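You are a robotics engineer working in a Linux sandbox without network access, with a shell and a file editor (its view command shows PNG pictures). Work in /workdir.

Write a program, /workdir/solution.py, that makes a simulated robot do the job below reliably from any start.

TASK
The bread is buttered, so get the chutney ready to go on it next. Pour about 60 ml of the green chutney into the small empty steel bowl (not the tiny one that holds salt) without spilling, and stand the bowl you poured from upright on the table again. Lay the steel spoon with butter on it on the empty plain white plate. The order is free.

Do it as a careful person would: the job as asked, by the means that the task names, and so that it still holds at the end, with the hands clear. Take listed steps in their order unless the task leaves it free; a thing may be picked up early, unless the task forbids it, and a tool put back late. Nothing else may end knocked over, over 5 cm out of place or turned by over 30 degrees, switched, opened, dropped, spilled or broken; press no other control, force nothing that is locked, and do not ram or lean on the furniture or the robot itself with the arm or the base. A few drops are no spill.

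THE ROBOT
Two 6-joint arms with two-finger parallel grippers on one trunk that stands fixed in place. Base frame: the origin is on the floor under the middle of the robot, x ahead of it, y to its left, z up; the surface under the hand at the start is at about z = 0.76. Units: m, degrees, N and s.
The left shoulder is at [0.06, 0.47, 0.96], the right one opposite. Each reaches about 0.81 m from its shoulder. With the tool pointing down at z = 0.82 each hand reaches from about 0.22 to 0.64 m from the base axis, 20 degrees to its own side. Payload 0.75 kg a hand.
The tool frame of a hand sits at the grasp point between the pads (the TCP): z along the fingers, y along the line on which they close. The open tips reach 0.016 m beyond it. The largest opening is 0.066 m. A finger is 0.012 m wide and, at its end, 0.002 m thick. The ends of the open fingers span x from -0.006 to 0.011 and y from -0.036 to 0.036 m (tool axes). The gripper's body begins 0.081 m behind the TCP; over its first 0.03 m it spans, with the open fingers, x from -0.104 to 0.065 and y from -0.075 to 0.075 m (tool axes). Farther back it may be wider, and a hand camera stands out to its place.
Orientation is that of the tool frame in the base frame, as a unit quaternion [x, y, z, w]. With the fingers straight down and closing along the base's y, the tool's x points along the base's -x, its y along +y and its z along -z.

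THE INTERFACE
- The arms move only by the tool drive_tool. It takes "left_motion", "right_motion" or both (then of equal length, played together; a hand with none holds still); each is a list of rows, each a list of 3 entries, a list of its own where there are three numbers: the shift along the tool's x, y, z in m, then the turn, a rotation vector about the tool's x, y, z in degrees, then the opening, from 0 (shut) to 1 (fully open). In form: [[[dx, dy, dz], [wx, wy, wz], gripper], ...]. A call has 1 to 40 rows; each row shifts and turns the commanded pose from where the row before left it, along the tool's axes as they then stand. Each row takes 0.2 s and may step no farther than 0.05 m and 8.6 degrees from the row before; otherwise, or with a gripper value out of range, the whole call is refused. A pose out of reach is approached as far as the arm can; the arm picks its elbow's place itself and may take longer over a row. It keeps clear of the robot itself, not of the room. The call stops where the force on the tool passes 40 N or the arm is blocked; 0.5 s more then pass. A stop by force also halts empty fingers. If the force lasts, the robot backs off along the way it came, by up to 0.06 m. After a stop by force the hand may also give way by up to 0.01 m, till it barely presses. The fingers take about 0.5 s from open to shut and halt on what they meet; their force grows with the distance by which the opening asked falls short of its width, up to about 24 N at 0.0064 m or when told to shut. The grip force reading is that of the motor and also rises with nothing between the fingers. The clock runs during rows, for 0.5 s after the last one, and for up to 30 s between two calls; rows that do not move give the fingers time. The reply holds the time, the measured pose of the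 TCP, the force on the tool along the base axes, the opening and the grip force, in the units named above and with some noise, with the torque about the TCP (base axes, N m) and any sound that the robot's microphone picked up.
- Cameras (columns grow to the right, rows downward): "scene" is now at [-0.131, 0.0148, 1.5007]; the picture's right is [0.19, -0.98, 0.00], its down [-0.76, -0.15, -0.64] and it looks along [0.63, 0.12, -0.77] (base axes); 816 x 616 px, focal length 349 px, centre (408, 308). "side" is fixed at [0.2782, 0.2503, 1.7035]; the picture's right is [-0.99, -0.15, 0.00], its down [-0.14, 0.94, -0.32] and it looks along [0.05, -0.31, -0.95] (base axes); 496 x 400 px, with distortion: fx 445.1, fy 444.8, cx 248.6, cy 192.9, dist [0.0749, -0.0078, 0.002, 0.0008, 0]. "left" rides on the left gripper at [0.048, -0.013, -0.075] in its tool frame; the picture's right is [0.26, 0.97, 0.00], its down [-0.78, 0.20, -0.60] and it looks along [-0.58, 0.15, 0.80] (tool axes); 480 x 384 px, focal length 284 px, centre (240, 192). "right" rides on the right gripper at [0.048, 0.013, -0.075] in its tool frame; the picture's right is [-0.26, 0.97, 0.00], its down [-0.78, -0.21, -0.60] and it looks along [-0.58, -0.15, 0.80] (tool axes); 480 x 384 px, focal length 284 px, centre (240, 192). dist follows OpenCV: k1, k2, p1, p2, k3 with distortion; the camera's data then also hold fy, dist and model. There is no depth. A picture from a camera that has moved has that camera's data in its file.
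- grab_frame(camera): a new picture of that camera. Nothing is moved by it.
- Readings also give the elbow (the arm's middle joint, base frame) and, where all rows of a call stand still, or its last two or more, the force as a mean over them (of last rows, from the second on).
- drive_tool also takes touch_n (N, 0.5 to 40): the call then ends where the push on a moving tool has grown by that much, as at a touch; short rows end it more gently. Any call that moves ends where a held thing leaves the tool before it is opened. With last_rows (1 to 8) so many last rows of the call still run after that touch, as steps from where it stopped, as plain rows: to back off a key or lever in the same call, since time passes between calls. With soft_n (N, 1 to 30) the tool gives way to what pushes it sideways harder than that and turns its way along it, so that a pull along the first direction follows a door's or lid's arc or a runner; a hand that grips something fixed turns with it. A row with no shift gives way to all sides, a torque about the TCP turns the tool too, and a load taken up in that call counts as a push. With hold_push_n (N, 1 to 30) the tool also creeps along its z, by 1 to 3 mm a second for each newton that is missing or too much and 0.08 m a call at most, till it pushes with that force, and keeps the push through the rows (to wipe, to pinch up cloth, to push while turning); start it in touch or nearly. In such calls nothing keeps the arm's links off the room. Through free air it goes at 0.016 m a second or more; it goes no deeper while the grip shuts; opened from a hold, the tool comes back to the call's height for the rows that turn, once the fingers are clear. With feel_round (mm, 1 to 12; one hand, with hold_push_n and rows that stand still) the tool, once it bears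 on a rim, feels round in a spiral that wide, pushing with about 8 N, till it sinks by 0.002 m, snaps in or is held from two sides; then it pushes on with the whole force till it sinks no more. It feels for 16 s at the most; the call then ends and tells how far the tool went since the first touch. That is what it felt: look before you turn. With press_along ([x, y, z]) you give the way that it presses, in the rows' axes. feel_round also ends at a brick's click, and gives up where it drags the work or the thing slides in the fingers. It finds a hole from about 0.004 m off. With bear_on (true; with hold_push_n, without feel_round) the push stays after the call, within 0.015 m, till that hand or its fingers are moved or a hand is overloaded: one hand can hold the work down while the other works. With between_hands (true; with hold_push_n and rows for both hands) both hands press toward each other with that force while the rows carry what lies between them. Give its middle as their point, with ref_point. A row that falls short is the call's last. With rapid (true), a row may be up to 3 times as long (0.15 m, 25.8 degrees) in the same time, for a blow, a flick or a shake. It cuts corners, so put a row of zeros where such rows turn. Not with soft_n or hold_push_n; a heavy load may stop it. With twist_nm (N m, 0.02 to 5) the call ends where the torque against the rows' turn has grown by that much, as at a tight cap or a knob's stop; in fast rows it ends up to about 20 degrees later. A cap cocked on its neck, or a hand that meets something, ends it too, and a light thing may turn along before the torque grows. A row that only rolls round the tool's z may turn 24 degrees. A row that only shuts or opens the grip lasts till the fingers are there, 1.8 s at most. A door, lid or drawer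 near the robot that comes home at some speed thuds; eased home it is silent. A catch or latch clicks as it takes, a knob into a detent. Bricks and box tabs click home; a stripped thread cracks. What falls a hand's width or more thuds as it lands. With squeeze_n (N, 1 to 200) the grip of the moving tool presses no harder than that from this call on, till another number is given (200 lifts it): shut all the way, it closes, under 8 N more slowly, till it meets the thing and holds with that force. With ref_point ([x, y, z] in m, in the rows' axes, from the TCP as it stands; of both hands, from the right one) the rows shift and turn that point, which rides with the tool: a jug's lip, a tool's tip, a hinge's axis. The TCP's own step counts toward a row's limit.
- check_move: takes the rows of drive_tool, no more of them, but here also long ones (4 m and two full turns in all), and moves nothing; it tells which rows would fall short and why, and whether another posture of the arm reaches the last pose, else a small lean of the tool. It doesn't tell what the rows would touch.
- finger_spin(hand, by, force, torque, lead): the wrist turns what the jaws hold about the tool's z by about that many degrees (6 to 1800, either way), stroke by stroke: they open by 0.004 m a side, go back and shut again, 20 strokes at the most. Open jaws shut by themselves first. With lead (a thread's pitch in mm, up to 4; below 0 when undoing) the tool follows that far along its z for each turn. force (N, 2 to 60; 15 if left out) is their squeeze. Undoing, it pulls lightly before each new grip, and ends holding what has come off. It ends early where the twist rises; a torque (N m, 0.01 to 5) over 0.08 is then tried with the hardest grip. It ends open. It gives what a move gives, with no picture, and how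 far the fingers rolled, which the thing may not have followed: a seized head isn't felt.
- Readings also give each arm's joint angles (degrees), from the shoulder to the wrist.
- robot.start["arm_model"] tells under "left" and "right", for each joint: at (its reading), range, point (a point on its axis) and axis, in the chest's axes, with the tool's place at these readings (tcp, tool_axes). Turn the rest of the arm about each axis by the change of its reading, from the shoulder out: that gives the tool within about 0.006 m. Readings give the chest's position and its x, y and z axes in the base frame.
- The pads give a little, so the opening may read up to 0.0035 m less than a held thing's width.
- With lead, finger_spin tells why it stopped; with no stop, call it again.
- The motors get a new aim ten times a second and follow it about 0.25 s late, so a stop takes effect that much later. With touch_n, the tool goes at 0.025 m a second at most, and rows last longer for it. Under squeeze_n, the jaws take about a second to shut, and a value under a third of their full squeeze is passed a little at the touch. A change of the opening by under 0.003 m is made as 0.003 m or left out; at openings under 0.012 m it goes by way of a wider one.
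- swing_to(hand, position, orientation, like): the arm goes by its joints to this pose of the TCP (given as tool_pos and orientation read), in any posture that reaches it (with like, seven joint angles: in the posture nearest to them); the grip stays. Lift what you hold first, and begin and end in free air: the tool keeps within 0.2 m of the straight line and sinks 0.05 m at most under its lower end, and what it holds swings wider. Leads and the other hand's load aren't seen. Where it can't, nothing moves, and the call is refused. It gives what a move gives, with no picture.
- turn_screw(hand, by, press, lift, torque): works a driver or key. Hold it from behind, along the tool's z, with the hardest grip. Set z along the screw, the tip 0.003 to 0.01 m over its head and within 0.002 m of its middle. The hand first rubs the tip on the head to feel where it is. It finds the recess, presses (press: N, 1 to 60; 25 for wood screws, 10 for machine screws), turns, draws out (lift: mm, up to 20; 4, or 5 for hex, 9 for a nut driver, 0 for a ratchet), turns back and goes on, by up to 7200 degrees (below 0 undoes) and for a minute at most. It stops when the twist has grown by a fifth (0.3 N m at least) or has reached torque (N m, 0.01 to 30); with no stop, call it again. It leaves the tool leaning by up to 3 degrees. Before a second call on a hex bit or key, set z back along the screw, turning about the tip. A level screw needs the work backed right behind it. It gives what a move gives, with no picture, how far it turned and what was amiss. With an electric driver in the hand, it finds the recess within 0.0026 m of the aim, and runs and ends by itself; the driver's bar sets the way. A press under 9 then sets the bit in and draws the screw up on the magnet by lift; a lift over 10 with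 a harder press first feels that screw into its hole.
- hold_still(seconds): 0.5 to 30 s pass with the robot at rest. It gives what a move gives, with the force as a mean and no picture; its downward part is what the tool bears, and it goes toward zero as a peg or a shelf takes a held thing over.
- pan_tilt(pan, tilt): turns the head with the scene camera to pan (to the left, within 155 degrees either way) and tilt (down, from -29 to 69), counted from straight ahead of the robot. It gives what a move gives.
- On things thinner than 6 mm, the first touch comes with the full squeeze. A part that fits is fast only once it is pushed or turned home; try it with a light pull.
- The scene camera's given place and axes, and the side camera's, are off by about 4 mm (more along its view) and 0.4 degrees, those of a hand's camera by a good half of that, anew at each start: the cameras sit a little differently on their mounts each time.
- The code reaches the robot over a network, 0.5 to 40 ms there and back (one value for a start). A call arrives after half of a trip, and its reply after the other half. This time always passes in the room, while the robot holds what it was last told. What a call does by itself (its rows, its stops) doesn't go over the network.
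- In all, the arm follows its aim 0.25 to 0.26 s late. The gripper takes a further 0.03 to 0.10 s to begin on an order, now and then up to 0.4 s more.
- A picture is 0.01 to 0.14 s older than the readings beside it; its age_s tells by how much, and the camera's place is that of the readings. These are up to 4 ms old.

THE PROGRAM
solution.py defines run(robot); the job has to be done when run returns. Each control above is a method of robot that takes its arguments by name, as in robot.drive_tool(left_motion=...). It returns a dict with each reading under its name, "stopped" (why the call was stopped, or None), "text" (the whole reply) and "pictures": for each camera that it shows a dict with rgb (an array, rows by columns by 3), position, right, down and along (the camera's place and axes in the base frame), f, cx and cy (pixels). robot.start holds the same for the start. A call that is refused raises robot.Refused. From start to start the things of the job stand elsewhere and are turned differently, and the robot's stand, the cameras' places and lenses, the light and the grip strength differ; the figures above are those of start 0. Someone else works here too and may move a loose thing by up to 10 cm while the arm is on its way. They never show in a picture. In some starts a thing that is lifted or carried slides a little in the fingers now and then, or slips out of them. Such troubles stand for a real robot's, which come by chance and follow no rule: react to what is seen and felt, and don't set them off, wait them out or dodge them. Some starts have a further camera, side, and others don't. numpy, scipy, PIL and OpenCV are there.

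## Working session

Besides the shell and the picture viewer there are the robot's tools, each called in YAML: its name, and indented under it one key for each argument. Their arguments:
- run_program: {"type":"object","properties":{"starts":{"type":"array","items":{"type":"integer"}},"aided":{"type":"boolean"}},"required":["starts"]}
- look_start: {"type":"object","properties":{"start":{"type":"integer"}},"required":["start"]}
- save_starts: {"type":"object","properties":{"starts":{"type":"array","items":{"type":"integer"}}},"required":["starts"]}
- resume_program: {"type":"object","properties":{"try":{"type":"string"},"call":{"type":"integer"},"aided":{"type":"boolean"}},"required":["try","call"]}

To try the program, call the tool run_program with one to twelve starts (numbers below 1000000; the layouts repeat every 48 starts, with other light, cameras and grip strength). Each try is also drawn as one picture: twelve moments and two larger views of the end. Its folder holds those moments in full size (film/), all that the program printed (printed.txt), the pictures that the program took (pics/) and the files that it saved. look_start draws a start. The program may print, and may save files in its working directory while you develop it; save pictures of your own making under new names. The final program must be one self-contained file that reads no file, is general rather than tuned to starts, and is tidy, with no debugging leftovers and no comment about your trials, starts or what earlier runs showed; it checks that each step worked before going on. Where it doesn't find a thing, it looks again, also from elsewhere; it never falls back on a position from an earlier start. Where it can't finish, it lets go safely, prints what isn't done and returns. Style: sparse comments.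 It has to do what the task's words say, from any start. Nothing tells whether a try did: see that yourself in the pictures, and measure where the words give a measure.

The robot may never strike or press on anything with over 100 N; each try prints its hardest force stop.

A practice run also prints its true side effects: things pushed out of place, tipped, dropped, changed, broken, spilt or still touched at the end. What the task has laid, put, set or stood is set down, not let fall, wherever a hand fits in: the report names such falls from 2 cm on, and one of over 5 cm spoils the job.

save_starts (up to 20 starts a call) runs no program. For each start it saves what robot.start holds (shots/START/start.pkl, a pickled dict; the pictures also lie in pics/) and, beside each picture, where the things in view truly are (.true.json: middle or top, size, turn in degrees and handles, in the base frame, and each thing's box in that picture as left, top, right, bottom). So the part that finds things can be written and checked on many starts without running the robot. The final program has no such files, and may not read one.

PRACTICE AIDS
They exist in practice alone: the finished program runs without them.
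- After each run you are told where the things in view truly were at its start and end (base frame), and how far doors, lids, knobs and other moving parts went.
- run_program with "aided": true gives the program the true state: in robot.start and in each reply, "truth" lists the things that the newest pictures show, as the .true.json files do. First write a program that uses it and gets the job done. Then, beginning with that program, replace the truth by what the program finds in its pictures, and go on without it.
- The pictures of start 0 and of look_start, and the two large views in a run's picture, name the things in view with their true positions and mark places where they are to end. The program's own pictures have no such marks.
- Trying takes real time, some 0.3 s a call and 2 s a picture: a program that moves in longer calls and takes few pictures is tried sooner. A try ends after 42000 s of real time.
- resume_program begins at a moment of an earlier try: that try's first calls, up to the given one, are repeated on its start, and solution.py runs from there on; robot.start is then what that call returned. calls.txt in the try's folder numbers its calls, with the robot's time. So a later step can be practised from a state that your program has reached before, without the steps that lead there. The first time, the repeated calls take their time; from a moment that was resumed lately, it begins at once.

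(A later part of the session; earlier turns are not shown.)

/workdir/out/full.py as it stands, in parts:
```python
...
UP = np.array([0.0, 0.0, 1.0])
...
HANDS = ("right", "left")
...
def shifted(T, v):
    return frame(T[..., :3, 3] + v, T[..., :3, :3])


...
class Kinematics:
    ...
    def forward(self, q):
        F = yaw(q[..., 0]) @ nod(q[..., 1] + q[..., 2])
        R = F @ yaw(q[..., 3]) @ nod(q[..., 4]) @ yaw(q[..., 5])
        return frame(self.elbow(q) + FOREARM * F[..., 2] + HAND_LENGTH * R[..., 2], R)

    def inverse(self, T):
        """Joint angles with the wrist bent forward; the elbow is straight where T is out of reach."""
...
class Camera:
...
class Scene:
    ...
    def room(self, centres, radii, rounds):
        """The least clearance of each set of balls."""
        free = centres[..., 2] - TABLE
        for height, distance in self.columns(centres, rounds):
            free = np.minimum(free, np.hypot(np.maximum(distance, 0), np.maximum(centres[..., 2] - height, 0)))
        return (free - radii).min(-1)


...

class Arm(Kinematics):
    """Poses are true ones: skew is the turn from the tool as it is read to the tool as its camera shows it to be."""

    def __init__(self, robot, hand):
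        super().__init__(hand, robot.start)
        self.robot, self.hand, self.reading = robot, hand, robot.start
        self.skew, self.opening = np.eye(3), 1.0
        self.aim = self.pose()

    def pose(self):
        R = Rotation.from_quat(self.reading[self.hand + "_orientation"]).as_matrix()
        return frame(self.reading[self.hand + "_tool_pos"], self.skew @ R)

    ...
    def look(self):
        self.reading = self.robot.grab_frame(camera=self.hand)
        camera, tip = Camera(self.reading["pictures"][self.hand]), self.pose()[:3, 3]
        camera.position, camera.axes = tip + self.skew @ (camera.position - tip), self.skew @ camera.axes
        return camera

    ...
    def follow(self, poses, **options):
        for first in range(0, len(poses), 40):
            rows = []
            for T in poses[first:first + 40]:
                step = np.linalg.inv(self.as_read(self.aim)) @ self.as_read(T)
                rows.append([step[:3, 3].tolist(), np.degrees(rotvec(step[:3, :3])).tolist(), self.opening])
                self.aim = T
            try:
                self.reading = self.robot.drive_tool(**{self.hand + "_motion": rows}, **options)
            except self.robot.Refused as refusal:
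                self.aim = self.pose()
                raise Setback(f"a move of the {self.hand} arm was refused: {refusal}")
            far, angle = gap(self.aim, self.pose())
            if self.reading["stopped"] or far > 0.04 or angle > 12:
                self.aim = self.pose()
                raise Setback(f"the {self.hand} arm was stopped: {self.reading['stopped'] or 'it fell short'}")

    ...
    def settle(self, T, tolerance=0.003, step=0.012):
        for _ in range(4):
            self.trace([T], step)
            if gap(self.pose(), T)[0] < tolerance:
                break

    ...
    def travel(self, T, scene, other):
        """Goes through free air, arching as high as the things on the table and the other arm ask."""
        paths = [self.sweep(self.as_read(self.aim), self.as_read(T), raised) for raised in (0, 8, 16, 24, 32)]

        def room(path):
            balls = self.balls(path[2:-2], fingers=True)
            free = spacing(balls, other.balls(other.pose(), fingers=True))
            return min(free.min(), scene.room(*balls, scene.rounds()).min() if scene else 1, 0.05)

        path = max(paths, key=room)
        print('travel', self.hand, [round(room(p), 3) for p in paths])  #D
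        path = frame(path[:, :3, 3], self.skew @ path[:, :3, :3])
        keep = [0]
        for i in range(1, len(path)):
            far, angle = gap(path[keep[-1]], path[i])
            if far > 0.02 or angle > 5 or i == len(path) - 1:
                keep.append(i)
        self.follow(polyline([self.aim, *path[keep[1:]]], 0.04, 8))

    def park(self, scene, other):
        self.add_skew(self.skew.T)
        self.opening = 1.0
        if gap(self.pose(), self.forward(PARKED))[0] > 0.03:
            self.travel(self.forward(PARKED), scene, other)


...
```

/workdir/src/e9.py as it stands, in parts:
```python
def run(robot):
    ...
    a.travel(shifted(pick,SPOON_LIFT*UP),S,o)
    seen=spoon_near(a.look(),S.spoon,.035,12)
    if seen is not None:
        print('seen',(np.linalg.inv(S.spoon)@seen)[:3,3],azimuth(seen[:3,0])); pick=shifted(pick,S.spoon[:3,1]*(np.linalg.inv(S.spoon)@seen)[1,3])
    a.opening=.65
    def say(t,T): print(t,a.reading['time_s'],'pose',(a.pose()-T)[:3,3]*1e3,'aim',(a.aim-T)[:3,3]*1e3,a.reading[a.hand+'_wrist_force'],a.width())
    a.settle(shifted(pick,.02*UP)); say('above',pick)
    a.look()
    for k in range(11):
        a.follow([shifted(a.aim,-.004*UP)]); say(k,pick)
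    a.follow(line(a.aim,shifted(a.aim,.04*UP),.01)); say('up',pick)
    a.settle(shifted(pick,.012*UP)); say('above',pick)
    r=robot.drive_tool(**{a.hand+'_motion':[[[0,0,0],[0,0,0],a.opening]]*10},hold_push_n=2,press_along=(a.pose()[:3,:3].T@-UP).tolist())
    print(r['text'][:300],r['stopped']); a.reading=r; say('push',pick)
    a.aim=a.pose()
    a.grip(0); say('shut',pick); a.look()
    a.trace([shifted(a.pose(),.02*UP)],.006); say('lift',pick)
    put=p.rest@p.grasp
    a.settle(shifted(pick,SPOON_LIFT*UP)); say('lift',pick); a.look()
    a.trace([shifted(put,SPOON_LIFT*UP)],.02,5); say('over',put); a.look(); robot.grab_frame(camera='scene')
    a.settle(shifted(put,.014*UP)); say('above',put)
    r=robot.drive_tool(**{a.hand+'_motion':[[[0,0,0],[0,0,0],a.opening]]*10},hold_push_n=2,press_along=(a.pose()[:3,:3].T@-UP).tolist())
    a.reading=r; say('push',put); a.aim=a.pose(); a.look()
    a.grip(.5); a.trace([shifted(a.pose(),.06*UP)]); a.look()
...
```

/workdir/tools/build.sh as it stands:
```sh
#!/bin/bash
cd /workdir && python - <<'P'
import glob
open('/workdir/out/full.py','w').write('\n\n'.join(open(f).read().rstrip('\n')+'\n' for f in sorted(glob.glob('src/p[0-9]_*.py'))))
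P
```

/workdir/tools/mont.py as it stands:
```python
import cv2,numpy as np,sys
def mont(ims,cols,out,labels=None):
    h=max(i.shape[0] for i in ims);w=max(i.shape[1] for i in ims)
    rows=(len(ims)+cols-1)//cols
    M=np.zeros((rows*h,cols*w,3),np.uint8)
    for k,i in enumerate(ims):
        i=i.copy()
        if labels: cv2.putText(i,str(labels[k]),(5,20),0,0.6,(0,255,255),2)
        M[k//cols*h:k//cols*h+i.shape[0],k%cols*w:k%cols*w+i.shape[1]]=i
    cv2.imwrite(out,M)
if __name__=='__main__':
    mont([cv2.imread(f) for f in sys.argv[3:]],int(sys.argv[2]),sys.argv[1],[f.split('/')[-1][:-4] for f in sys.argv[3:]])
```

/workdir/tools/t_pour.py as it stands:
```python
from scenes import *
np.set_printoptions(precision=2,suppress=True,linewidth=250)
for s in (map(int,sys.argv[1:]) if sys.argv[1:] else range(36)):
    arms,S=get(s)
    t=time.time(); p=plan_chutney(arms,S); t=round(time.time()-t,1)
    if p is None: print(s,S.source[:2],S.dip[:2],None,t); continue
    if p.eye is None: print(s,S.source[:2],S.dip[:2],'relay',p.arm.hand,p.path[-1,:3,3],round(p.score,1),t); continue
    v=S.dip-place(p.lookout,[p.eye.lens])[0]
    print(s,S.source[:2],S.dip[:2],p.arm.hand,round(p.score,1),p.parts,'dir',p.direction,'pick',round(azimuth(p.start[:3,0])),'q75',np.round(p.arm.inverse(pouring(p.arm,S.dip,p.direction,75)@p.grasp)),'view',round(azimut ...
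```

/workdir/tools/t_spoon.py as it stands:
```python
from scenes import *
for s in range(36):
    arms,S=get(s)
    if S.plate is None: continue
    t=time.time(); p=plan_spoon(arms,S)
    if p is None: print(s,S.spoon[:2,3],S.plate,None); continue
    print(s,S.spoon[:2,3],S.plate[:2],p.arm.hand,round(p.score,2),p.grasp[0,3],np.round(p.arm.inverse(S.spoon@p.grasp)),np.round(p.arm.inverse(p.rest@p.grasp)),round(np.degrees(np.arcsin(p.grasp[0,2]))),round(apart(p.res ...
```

run_program:
  starts: [0,1,4]

```text
start 0: the program crashed; ended at 14 s after 6 calls; force stops 0; side effects: none; picture: runs/011_start0/film.png
truly, at the start (base frame, m): steel bowl of green chutney middle [0.489, -0.192, 0.782], turned -155.0 degrees; small steel dip bowl middle [0.553, 0.001, 0.778], turned -32.0 degrees; plank table top [0.47, -0.1, 0.76], turned -90.0 degrees; steel butter spoon middle [0.303, -0.231, 0.766], turned 77.0 degrees; side plate middle [0.36, 0.165, 0.77], turned -90.0 degrees; butter-smeared bread slice middle [0.312, -0.033, 0.786]; bread slice middle [0.298, -0.038, 0.773]; speckled side plate middle [0.296, -0.041, 0.769], turned -90.0 degrees; tomato slice middle [0.358, 0.343, 0.774], turned -15.0 degrees; tomato slice middle [0.364, 0.352, 0.767], turned -7.0 degrees; tomato slice middle [0.295, 0.36, 0.767], turned 33.0 degrees; block of soft butter middle [0.635, 0.261, 0.777]; steel plate of salad slices middle [0.34, 0.405, 0.769], turned -90.0 degrees; tomato slice middle [0.325, 0.413, 0.768], turned 171.0 degrees; steel butter dish middle [0.635, 0.26, 0.767], turned -90.0 degrees; cucumber slice middle [0.399, 0.428, 0.766], turned 156.0 degrees
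truly, at the end (base frame, m): steel bowl of green chutney middle [0.489, -0.192, 0.782], turned -155.0 degrees; small steel dip bowl middle [0.553, 0.001, 0.778], turned -32.0 degrees; plank table top [0.47, -0.1, 0.76], turned -90.0 degrees; steel butter spoon middle [0.303, -0.231, 0.766], turned 77.0 degrees; side plate middle [0.36, 0.165, 0.77], turned -90.0 degrees; speckled side plate middle [0.296, -0.041, 0.769], turned -90.0 degrees; bread slice middle [0.298, -0.038, 0.773]; butter-smeared bread slice middle [0.312, -0.033, 0.786]; cucumber slice middle [0.316, 0.466, 0.767], turned 151.0 degrees; cucumber slice middle [0.358, 0.454, 0.771], turned 170.0 degrees; tomato slice middle [0.325, 0.413, 0.768], turned 171.0 degrees; cucumber slice middle [0.364, 0.463, 0.766], turned -95.0 degrees; steel plate of salad slices middle [0.34, 0.405, 0.769], turned -90.0 degrees; cucumber slice middle [0.399, 0.428, 0.766], turned 156.0 degrees; tomato slice middle [0.295, 0.36, 0.767], turned 33.0 degrees; tomato slice middle [0.358, 0.343, 0.774], turned -15.0 degrees
truly, parts that move: lunch box lid turns from 0 (shut) to 105 (open) degrees: -0 at the start, -0 to -0 on the way, -0 at the end; sandwich press lid turns from 0 (shut) to 100 (open) degrees: -0 at the start, -0 to -0 on the way, -0 at the end; tomato ketchup bottle flip lid turns from 0 (shut) to 150 (open) degrees: -0 at the start, -0 to -0 on the way, -0 at the end
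travel right [0.05, 0.05, 0.05, 0.05, 0.05]
travel left [0.05, 0.05, 0.05, 0.05, 0.05]
spoon score 0.94
spoon score 1.05
travel right [0.05, 0.05, 0.05, 0.05, 0.05]
Traceback (most recent call last):
  File "solution.py", line 777, in run
    seen=spoon_near(a.look(),S.spoon,.035,12)
                    ~~~~~~^^
  File "solution.py", line 460, in look
    camera, tip = Camera(self.reading["pictures"][self.hand]), self.pose()[:3, 3]
                                                               ~~~~~~~~~^^
  File "solution.py", line 446, in pose
    R = Rotation.from_quat(self.reading[self.hand + "_orientation"]).as_matrix()
                           ~~~~~~~~~~~~^^^^^^^^^^^^^^^^^^^^^^^^^^^^
KeyError: 'right_orientation'

start 1: the program crashed; ended at 13 s after 6 calls; force stops 0; side effects: none; picture: runs/011_start1/film.png
truly, at the start (base frame, m): steel bowl of green chutney middle [0.464, -0.169, 0.782], turned -2.0 degrees; small steel dip bowl middle [0.605, 0.033, 0.778], turned 0.0 degrees; plank table top [0.47, -0.05, 0.76], turned -90.0 degrees; steel butter spoon middle [0.303, -0.181, 0.766], turned 77.0 degrees; side plate middle [0.36, 0.215, 0.77], turned -90.0 degrees; butter-smeared bread slice middle [0.312, 0.017, 0.786]; bread slice middle [0.298, 0.012, 0.773]; speckled side plate middle [0.296, 0.01, 0.769], turned -90.0 degrees; tomato ketchup bottle flip lid middle [0.675, -0.3, 0.96], turned to -0.0 degrees (shut 0.0, open 150.0); tomato slice middle [0.358, 0.393, 0.774], turned -15.0 degrees; tiny steel salt bowl middle [0.652, -0.205, 0.774], turned -90.0 degrees; tomato ketchup bottle middle [0.675, -0.3, 0.858], turned -98.0 degrees; tomato slice middle [0.295, 0.41, 0.767], turned 33.0 degrees; tomato slice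 middle [0.364, 0.402, 0.767], turned -7.0 degrees; lunch box lid middle [0.53, -0.473, 0.827], turned to -0.0 degrees (shut 0.0, open 105.0)
truly, at the end (base frame, m): steel bowl of green chutney middle [0.464, -0.169, 0.782], turned -2.0 degrees; small steel dip bowl middle [0.605, 0.033, 0.778], turned 0.0 degrees; plank table top [0.47, -0.05, 0.76], turned -90.0 degrees; steel butter spoon middle [0.303, -0.181, 0.766], turned 77.0 degrees; side plate middle [0.36, 0.215, 0.77], turned -90.0 degrees; speckled side plate middle [0.296, 0.01, 0.769], turned -90.0 degrees; bread slice middle [0.298, 0.012, 0.773]; butter-smeared bread slice middle [0.312, 0.017, 0.786]; tomato slice middle [0.325, 0.463, 0.768], turned 171.0 degrees; cucumber slice middle [0.358, 0.504, 0.771], turned 170.0 degrees; cucumber slice middle [0.316, 0.517, 0.767], turned 151.0 degrees; tomato slice middle [0.295, 0.41, 0.767], turned 33.0 degrees; steel plate of salad slices middle [0.34, 0.455, 0.769], turned -90.0 degrees; tomato slice middle [0.358, 0.393, 0.774], turned -15.0 degrees; cucumber slice middle [0.364, 0.513, 0.766], turned -95.0 degrees; tomato slice middle [0.364, 0.402, 0.767], turned -7.0 degrees
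truly, parts that move: tomato ketchup bottle flip lid turns from 0 (shut) to 150 (open) degrees: -0 at the start, -0 to -0 on the way, -0 at the end; lunch box lid turns from 0 (shut) to 105 (open) degrees: -0 at the start, -0 to -0 on the way, -0 at the end; sandwich press lid turns from 0 (shut) to 100 (open) degrees: -0 at the start, -0 to -0 on the way, -0 at the end
travel right [0.05, 0.05, 0.05, 0.05, 0.05]
travel left [0.05, 0.05, 0.05, 0.05, 0.05]
spoon score 0.9
spoon score 0.97
travel right [0.05, 0.05, 0.05, 0.05, 0.05]
Traceback (most recent call last):
  File "solution.py", line 777, in run
    seen=spoon_near(a.look(),S.spoon,.035,12)
                    ~~~~~~^^
  File "solution.py", line 460, in look
    camera, tip = Camera(self.reading["pictures"][self.hand]), self.pose()[:3, 3]
                                                               ~~~~~~~~~^^
  File "solution.py", line 446, in pose
    R = Rotation.from_quat(self.reading[self.hand + "_orientation"]).as_matrix()
                           ~~~~~~~~~~~~^^^^^^^^^^^^^^^^^^^^^^^^^^^^
KeyError: 'right_orientation'

start 4: the program crashed; ended at 15 s after 6 calls; force stops 0; side effects: none; picture: runs/011_start4/film.png
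truly, at the start (base frame, m): steel bowl of green chutney middle [0.42, -0.144, 0.782], turned -98.0 degrees; small steel dip bowl middle [0.543, 0.013, 0.778], turned -104.0 degrees; plank table top [0.47, 0.0, 0.76], turned -90.0 degrees; steel butter spoon middle [0.303, -0.131, 0.766], turned 77.0 degrees; side plate middle [0.36, 0.265, 0.77], turned -90.0 degrees; butter-smeared bread slice middle [0.312, 0.067, 0.786]; bread slice middle [0.298, 0.062, 0.773]; speckled side plate middle [0.297, 0.059, 0.769], turned -90.0 degrees; tomato slice middle [0.358, 0.443, 0.774], turned -15.0 degrees; tomato slice middle [0.364, 0.452, 0.767], turned -7.0 degrees; tomato ketchup bottle flip lid middle [0.675, -0.25, 0.96], turned to -0.0 degrees (shut 0.0, open 150.0)
truly, at the end (base frame, m): steel bowl of green chutney middle [0.42, -0.144, 0.782], turned -98.0 degrees; small steel dip bowl middle [0.543, 0.013, 0.778], turned -104.0 degrees; plank table top [0.47, 0.0, 0.76], turned -90.0 degrees; steel butter spoon middle [0.303, -0.131, 0.766], turned 77.0 degrees; side plate middle [0.36, 0.265, 0.77], turned -90.0 degrees; speckled side plate middle [0.297, 0.059, 0.769], turned -90.0 degrees; bread slice middle [0.298, 0.062, 0.773]; butter-smeared bread slice middle [0.312, 0.067, 0.786]; sandwich press lid middle [0.407, -0.695, 0.853], turned to -0.0 degrees (shut 0.0, open 100.0); lunch box lid middle [0.53, -0.423, 0.827], turned to -0.0 degrees (shut 0.0, open 105.0); tiny steel salt bowl middle [0.652, -0.155, 0.774], turned -90.0 degrees; sandwich press middle [0.384, -0.695, 0.794], turned 90.0 degrees; lunch box middle [0.53, -0.42, 0.782], turned -2.0 degrees; tomato ketchup bottle middle [0.675, -0.25, 0.858], turned -98.0 degrees; tomato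 ketchup bottle flip lid middle [0.675, -0.25, 0.96], turned to -0.0 degrees (shut 0.0, open 150.0)
truly, parts that move: tomato ketchup bottle flip lid turns from 0 (shut) to 150 (open) degrees: -0 at the start, -0 to -0 on the way, -0 at the end; sandwich press lid turns from 0 (shut) to 100 (open) degrees: -0 at the start, -0 to -0 on the way, -0 at the end; lunch box lid turns from 0 (shut) to 105 (open) degrees: -0 at the start, -0 to -0 on the way, -0 at the end
travel right [0.05, 0.05, 0.05, 0.05, 0.05]
travel left [0.05, 0.05, 0.05, 0.05, 0.05]
spoon score 0.92
spoon score 1.03
travel left [np.float64(0.048), 0.05, 0.05, 0.05, 0.05]
Traceback (most recent call last):
  File "solution.py", line 777, in run
    seen=spoon_near(a.look(),S.spoon,.035,12)
                    ~~~~~~^^
  File "solution.py", line 460, in look
    camera, tip = Camera(self.reading["pictures"][self.hand]), self.pose()[:3, 3]
                                                               ~~~~~~~~~^^
  File "solution.py", line 446, in pose
    R = Rotation.from_quat(self.reading[self.hand + "_orientation"]).as_matrix()
                           ~~~~~~~~~~~~^^^^^^^^^^^^^^^^^^^^^^^^^^^^
KeyError: 'left_orientation'
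```

```bash
cd /workdir && python - <<'E'
s=open('/workdir/src/p3_arm.py').read()
s=s.replace('''        self.reading = self.robot.grab_frame(camera=self.hand)
        camera, tip = Camera(self.reading["pictures"][self.hand]), self.pose()[:3, 3]
''','''        camera, tip = snapshot(self.robot, self.hand), self.pose()[:3, 3]
''')
s=s.replace('''class Arm(Kinematics):''','''def snapshot(robot, name):
    return Camera(robot.grab_frame(camera=name)["pictures"][name])


class Arm(Kinematics):''')
s=s.replace("        print('travel', self.hand, [round(room(p), 3) for p in paths])  #D\n","        if room(path) < 0.03: print('travel', self.hand, np.round([room(p) for p in paths], 3))  #D\n")
open('/workdir/src/p3_arm.py','w').write(s)
E
tools/build.sh; cat out/full.py src/e9.py > solution.py
```

```text
(no output)
```

run_program:
  starts: [1]
  aided: true

```text
start 1: the program crashed; ended at 20 s after 15 calls; force stops 1, the hardest at 48 N; side effects: none; picture: runs/012_start1/film.png
truly, at the start (base frame, m): steel bowl of green chutney middle [0.464, -0.169, 0.782], turned -2.0 degrees; small steel dip bowl middle [0.605, 0.033, 0.778], turned 0.0 degrees; plank table top [0.47, -0.05, 0.76], turned -90.0 degrees; steel butter spoon middle [0.303, -0.181, 0.766], turned 77.0 degrees; side plate middle [0.36, 0.215, 0.77], turned -90.0 degrees; butter-smeared bread slice middle [0.312, 0.017, 0.786]; bread slice middle [0.298, 0.012, 0.773]; speckled side plate middle [0.296, 0.01, 0.769], turned -90.0 degrees; tomato ketchup bottle flip lid middle [0.675, -0.3, 0.96], turned to -0.0 degrees (shut 0.0, open 150.0); tomato slice middle [0.358, 0.393, 0.774], turned -15.0 degrees; tiny steel salt bowl middle [0.652, -0.205, 0.774], turned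 -90.0 degrees; tomato ketchup bottle middle [0.675, -0.3, 0.858], turned -98.0 degrees; tomato slice middle [0.295, 0.41, 0.767], turned 33.0 degrees; tomato slice middle [0.364, 0.402, 0.767], turned -7.0 degrees; lunch box lid middle [0.53, -0.473, 0.827], turned to -0.0 degrees (shut 0.0, open 105.0)
truly, at the end (base frame, m): steel bowl of green chutney middle [0.464, -0.169, 0.782], turned -2.0 degrees; small steel dip bowl middle [0.605, 0.033, 0.778], turned 0.0 degrees; plank table top [0.47, -0.05, 0.76], turned -90.0 degrees; steel butter spoon middle [0.303, -0.181, 0.766], turned 77.0 degrees; side plate middle [0.36, 0.215, 0.77], turned -90.0 degrees; speckled side plate middle [0.296, 0.01, 0.769], turned -90.0 degrees; bread slice middle [0.298, 0.012, 0.773]; butter-smeared bread slice middle [0.312, 0.017, 0.786]; tomato slice middle [0.325, 0.463, 0.768], turned 171.0 degrees; cucumber slice middle [0.358, 0.504, 0.771], turned 170.0 degrees; cucumber slice middle [0.316, 0.517, 0.767], turned 151.0 degrees; tomato slice middle [0.295, 0.41, 0.767], turned 33.0 degrees; steel plate of salad slices middle [0.34, 0.455, 0.769], turned -90.0 degrees; tomato slice middle [0.358, 0.393, 0.774], turned -15.0 degrees; cucumber slice middle [0.364, 0.513, 0.766], turned -95.0 degrees; tomato slice middle [0.364, 0.402, 0.767], turned -7.0 degrees
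truly, parts that move: tomato ketchup bottle flip lid turns from 0 (shut) to 150 (open) degrees: -0 at the start, -0 to -0 on the way, -0 at the end; lunch box lid turns from 0 (shut) to 105 (open) degrees: -0 at the start, -0 to -0 on the way, -0 at the end; sandwich press lid turns from 0 (shut) to 100 (open) degrees: -0 at the start, -0 to -0 on the way, -0 at the end
spoon score 0.9
spoon score 0.97
spoon score 0.86
seen [ 0.0131 -0.0112  0.    ] 74.0
above 15.4 pose [ 0.5598 -1.6277 17.8436] aim [ 1.4472 -2.2435 15.6128] [-7.8, -3.6, 3.4] 0.043
0 16.2 pose [ 1.4598 -0.9277 15.7436] aim [ 1.4472 -2.2435 11.6128] [-8.2, -3.7, 6.0] 0.043
1 16.9 pose [ 1.6598 -0.7277 12.2436] aim [ 1.4472 -2.2435  7.6128] [-5.8, -3.4, 5.6] 0.043
2 17.6 pose [ 1.4598 -0.6277  8.4436] aim [ 1.4472 -2.2435  3.6128] [-6.2, -3.9, 6.5] 0.043
3 18.4 pose [ 2.4598 -0.0277  6.6436] aim [ 1.4472 -2.2435 -0.3872] [-8.9, -8.8, 16.6] 0.0437
4 19.1 pose [3.9598 0.5723 6.8436] aim [ 1.4472 -2.2435 -4.3872] [-13.3, -14.5, 27.8] 0.0444
Traceback (most recent call last):
  File "solution.py", line 788, in run
    a.follow([shifted(a.aim,-.004*UP)]); say(k,pick)
    ~~~~~~~~^^^^^^^^^^^^^^^^^^^^^^^^^^^
  File "solution.py", line 488, in follow
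    raise Setback(f"the {self.hand} arm was stopped: {self.reading['stopped'] or 'it fell short'}")
<run_path>.Setback: the right arm was stopped: stopped in row 1 (right hand): the force on the tool passed its limit at 48 N (the readings are from after the stop); the commanded pose is now the measured one
```

```bash
cd /workdir && python - <<'E'
s=open('/workdir/src/e9.py').read()
i=s.index('    for k in range(11)'); j=s.index("    a.settle(shifted(pick,.012*UP))")
s=s[:i]+s[j:]
s=s.replace("pick,.012*UP","pick,.015*UP")
s=s.replace("    a.aim=a.pose()\n","    a.aim=a.pose(); a.follow([a.aim]); say('still',pick)\n")
open('/workdir/src/e9.py','w').write(s)
E
cat out/full.py src/e9.py > solution.py
```

```text
(no output)
```

run_program:
  starts: [1,4]
  aided: true

```text
start 1: the program crashed; ended at 37 s after 28 calls; force stops 0; side effects: none; picture: runs/013_start1/film.png
truly, at the start (base frame, m): steel bowl of green chutney middle [0.464, -0.169, 0.782], turned -2.0 degrees; small steel dip bowl middle [0.605, 0.033, 0.778], turned 0.0 degrees; plank table top [0.47, -0.05, 0.76], turned -90.0 degrees; steel butter spoon middle [0.303, -0.181, 0.766], turned 77.0 degrees; side plate middle [0.36, 0.215, 0.77], turned -90.0 degrees; butter-smeared bread slice middle [0.312, 0.017, 0.786]; bread slice middle [0.298, 0.012, 0.773]; speckled side plate middle [0.296, 0.01, 0.769], turned -90.0 degrees; tomato ketchup bottle flip lid middle [0.675, -0.3, 0.96], turned to -0.0 degrees (shut 0.0, open 150.0); tomato slice middle [0.358, 0.393, 0.774], turned -15.0 degrees; tiny steel salt bowl middle [0.652, -0.205, 0.774], turned -90.0 degrees; tomato ketchup bottle middle [0.675, -0.3, 0.858], turned -98.0 degrees; tomato slice middle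 [0.295, 0.41, 0.767], turned 33.0 degrees; tomato slice middle [0.364, 0.402, 0.767], turned -7.0 degrees; lunch box lid middle [0.53, -0.473, 0.827], turned to -0.0 degrees (shut 0.0, open 105.0)
truly, at the end (base frame, m): steel bowl of green chutney middle [0.464, -0.169, 0.782], turned -2.0 degrees; small steel dip bowl middle [0.605, 0.033, 0.778], turned 0.0 degrees; plank table top [0.47, -0.05, 0.76], turned -90.0 degrees; steel butter spoon middle [0.328, 0.185, 0.777], turned 73.0 degrees; side plate middle [0.356, 0.211, 0.77], turned -90.0 degrees; butter-smeared bread slice middle [0.312, 0.017, 0.786]; bread slice middle [0.298, 0.012, 0.773]; speckled side plate middle [0.296, 0.01, 0.769], turned -90.0 degrees; tomato slice middle [0.358, 0.393, 0.774], turned -15.0 degrees; tomato slice middle [0.364, 0.402, 0.767], turned -7.0 degrees; tomato slice middle [0.295, 0.41, 0.767], turned 33.0 degrees; tomato slice middle [0.325, 0.463, 0.768], turned 171.0 degrees; cucumber slice middle [0.358, 0.504, 0.771], turned 170.0 degrees; cucumber slice middle [0.316, 0.517, 0.767], turned 151.0 degrees; steel plate of salad slices middle [0.34, 0.455, 0.769], turned -90.0 degrees; cucumber slice middle [0.364, 0.513, 0.766], turned -95.0 degrees
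truly, parts that move: tomato ketchup bottle flip lid turns from 0 (shut) to 150 (open) degrees: -0 at the start, -0 to -0 on the way, -0 at the end; lunch box lid turns from 0 (shut) to 105 (open) degrees: -0 at the start, -0 to -0 on the way, -0 at the end; sandwich press lid turns from 0 (shut) to 100 (open) degrees: -0 at the start, -0 to -0 on the way, -0 at the end
spoon score 0.9
spoon score 0.97
spoon score 0.86
seen [ 0.015  -0.0107  0.    ] 74.0
above 16.3 pose [-0.2708 -1.5448 18.0436] aim [ 1.1485 -1.8817 16.8692] [-5.5, -2.0, 0.1] 0.043
above 17.7 pose [ 1.6292  0.8552 15.4436] aim [-0.3099 -0.8921 10.282 ] [-3.9, -1.5, 5.6] 0.043
time_s: 20.3
left_tool_pos: [0.298, 0.4708, 1.0703]
left_orientation: [-0.002, 1.0, -0.009, 0.017]
left_wrist_force: [6.6, -0.5, 2.6]
left_mean force: [6.07, -0.7, 2.14]
left_wrist_torque: [0.03, 0.17, 0.04]
left_grip_width: 0.066
left_gripper_force: 0.0
left_joint angles: [-1.0, -24.2, 0.0, 111.9,  None
push 20.3 pose [1.6292 1.2552 6.6436] aim [-0.3099 -0.8921 10.282 ] [-3.6, -3.7, 6.3] 0.043
still 21.0 pose [1.6292 1.2552 6.5436] aim [1.6292 1.2552 6.6436] [-4.0, -3.6, 6.4] 0.043
shut 22.4 pose [0.2292 0.4552 5.8436] aim [1.6292 1.2552 6.6436] [-6.9, -3.9, 4.2] 0.0132
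lift 23.8 pose [-2.2708 -1.6448 15.2436] aim [ 1.6292  1.2552 26.6436] [2.7, 2.1, -10.5] 0.0132
lift 25.2 pose [-0.0708 -0.7448 54.1436] aim [ 3.9  2.9 66.4] [2.0, 0.8, -9.3] 0.0132
over 29.6 pose [ 4.6553  0.5581 58.1144] aim [ 3.9708  3.6448 67.2564] [-10.4, -26.1, 0.0] 0.0132
above 31.7 pose [-0.3447  0.4581 14.1144] aim [-0.7397  1.6287 17.9276] [0.6, -0.3, 4.9] 0.0132
push 34.2 pose [0.2553 1.3581 0.0144] aim [-0.7397  1.6287 17.9276] [-3.6, -8.6, 8.5] 0.0132
Traceback (most recent call last):
  File "solution.py", line 799, in run
    a.grip(.5); a.trace([shifted(a.pose(),.06*UP)]); a.look()
                ~~~~~~~^^^^^^^^^^^^^^^^^^^^^^^^^^^^
  File "solution.py", line 495, in trace
    self.follow(polyline([self.aim, *frame(poses[:, :3, 3] + lead, twist @ poses[:, :3, :3])], step, degrees))
    ~~~~~~~~~~~^^^^^^^^^^^^^^^^^^^^^^^^^^^^^^^^^^^^^^^^^^^^^^^^^^^^^^^^^^^^^^^^^^^^^^^^^^^^^^^^^^^^^^^^^^^^^^^
  File "solution.py", line 488, in follow
    raise Setback(f"the {self.hand} arm was stopped: {self.reading['stopped'] or 'it fell short'}")
<run_path>.Setback: the right arm was stopped: it fell short

start 4: the program ran to its end; ended at 45 s after 32 calls; force stops 0; side effects: none; picture: runs/013_start4/film.png
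truly, at the start (base frame, m): steel bowl of green chutney middle [0.42, -0.144, 0.782], turned -98.0 degrees; small steel dip bowl middle [0.543, 0.013, 0.778], turned -104.0 degrees; plank table top [0.47, 0.0, 0.76], turned -90.0 degrees; steel butter spoon middle [0.303, -0.131, 0.766], turned 77.0 degrees; side plate middle [0.36, 0.265, 0.77], turned -90.0 degrees; butter-smeared bread slice middle [0.312, 0.067, 0.786]; bread slice middle [0.298, 0.062, 0.773]; speckled side plate middle [0.297, 0.059, 0.769], turned -90.0 degrees; tomato slice middle [0.358, 0.443, 0.774], turned -15.0 degrees; tomato slice middle [0.364, 0.452, 0.767], turned -7.0 degrees; tomato ketchup bottle flip lid middle [0.675, -0.25, 0.96], turned to -0.0 degrees (shut 0.0, open 150.0)
truly, at the end (base frame, m): steel bowl of green chutney middle [0.42, -0.144, 0.782], turned -98.0 degrees; small steel dip bowl middle [0.543, 0.013, 0.778], turned -104.0 degrees; plank table top [0.47, 0.0, 0.76], turned -90.0 degrees; steel butter spoon middle [0.362, 0.267, 0.779], turned -118.0 degrees; side plate middle [0.36, 0.265, 0.77], turned -90.0 degrees; tomato slice middle [0.358, 0.443, 0.774], turned -15.0 degrees; tomato slice middle [0.295, 0.46, 0.767], turned 33.0 degrees; tomato slice middle [0.325, 0.513, 0.768], turned 171.0 degrees; tomato slice middle [0.364, 0.452, 0.767], turned -7.0 degrees; steel plate of salad slices middle [0.34, 0.505, 0.769], turned -90.0 degrees; cucumber slice middle [0.358, 0.554, 0.771], turned 170.0 degrees; cucumber slice middle [0.317, 0.566, 0.767], turned 151.0 degrees; cucumber slice middle [0.364, 0.563, 0.766], turned -95.0 degrees; cucumber slice middle [0.399, 0.528, 0.766], turned 156.0 degrees; sandwich press lid middle [0.407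, -0.695, 0.853], turned to -0.0 degrees (shut 0.0, open 100.0); lunch box lid middle [0.53, -0.423, 0.827], turned to -0.0 degrees (shut 0.0, open 105.0)
truly, parts that move: tomato ketchup bottle flip lid turns from 0 (shut) to 150 (open) degrees: -0 at the start, -0 to -0 on the way, -0 at the end; sandwich press lid turns from 0 (shut) to 100 (open) degrees: -0 at the start, -0 to -0 on the way, -0 at the end; lunch box lid turns from 0 (shut) to 105 (open) degrees: -0 at the start, -0 to -0 on the way, -0 at the end
spoon score 0.92
spoon score 1.03
spoon score 0.44
above 17.1 pose [ 0.0096 -1.8485 18.7436] aim [-3.7192  0.497  14.9128] [3.2, -6.1, 3.2] 0.043
above 17.8 pose [-1.1904  0.3515 15.0436] aim [-3.7288  2.3456 11.1692] [2.7, -6.0, 4.0] 0.043
time_s: 20.4
left_tool_pos: [0.301, -0.1372, 0.7743]
left_orientation: [0.761, 0.595, -0.205, 0.158]
left_wrist_force: [-8.6, 17.3, 12.0]
left_mean force: [-1.15, 2.76, 6.09]
left_wrist_torque: [0.29, 0.12, 0.0]
left_grip_width: 0.0423
left_gripper_force: 0.1
left_joint angles: [62.5, 62.1, 0.0, 47. None
push 20.4 pose [-0.7904  0.6515 -3.5564] aim [-3.7288  2.3456 11.1692] [-8.6, 17.3, 12.0] 0.0423
still 21.2 pose [-0.6904  0.5515 -3.6564] aim [-0.7904  0.6515 -3.5564] [-10.9, 22.7, 10.8] 0.042
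shut 22.1 pose [ 2.6096  0.6515 -4.2564] aim [-0.7904  0.6515 -3.5564] [-5.3, 12.9, 9.3] 0.0085
lift 23.4 pose [ 0.4096  3.1515 -4.2564] aim [-0.7904  0.6515 16.4436] [3.7, -5.9, -2.8] 0.0085
lift 27.2 pose [-1.4904 -0.6485 35.5436] aim [ 2.6712 -3.9544 70.    ] [7.6, -15.8, -7.8] 0.0084
over 34.3 pose [-0.285  -2.5769 53.3164] aim [ 4.1616 -3.3059 70.    ] [-1.3, 1.6, -7.4] 0.0084
above 36.5 pose [-0.085   0.5231 13.6164] aim [ 1.4316  1.6478 18.9836] [-1.3, 4.1, 3.2] 0.0084
push 39.0 pose [-0.485   1.1231  5.2164] aim [ 1.4316  1.6478 18.9836] [-0.9, 1.1, 4.8] 0.0084
```

```bash
cd /workdir && cat > src/e10.py <<'E'
def run(robot):
    import json
    out=[]
    arms=[Arm(robot,h) for h in HANDS]
    for a,o in (arms,arms[::-1]): a.park(None,o)
    for a,o in (arms,arms[::-1]):
        sd=a.side
        for q in ([20*sd,0,110,0,50,0],[45*sd,28,78,30*sd,45,0],[50*sd,50,50,-90*sd,50,80*sd],[50*sd,58,45,0,25,0]):
            q=np.array(q,float)
            a.travel(a.forward(q-3),None,o); last=q-3
            for d in (3,-3,0,1):
                P=a.forward(np.linspace(last,q+d,9)[1:]); last=q+d
                a.follow(P)
                out.append([a.hand,q.tolist(),d,(q+d-a.inverse(a.pose())).tolist(),a.reading[a.hand+'_wrist_force']])
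        a.park(None,o)
    json.dump(out,open('lag.json','w'))
E
sed -i 's/or far > 0.04 or angle > 12/or far > 0.07 or angle > 15/' src/p3_arm.py; tools/build.sh; cat out/full.py src/e10.py > solution.py
python - <<'E'
import sys; sys.path.insert(0,'/workdir/tools')
from mont import mont
import cv2,glob
fs=[f for s in (1,4) for f in sorted(glob.glob(f'/workdir/runs/013_start{s}/pics/*.png')) if '/000' not in f]
print([f[-14:] for f in fs])
ims=[]
for f in fs:
    im=cv2.imread(f)
    if 'scene' in f:
        h,w=im.shape[:2]; im=cv2.resize(im[h//2-80:h//2+112,w//2-180:w//2+60],(480,384),interpolation=cv2.INTER_CUBIC)
    ims.append(cv2.resize(im,None,fx=.8,fy=.8,interpolation=cv2.INTER_AREA))
k=[i for i,f in enumerate(fs) if '005_' not in f]
mont([ims[i] for i in k],5,'/workdir/out/a.png',[fs[i][-13:-4] for i in k])
E
```

```text
['/005_scene.png', '/008_right.png', '/012_right.png', '/019_right.png', '/022_right.png', '/025_right.png', '/026_scene.png', '/030_right.png', '/005_scene.png', 's/008_left.png', 's/011_left.png', 's/017_left.png', 's/024_left.png', 's/027_left.png', '/028_scene.png', 's/032_left.png', 's/036_left.png', '/038_scene.png']
```

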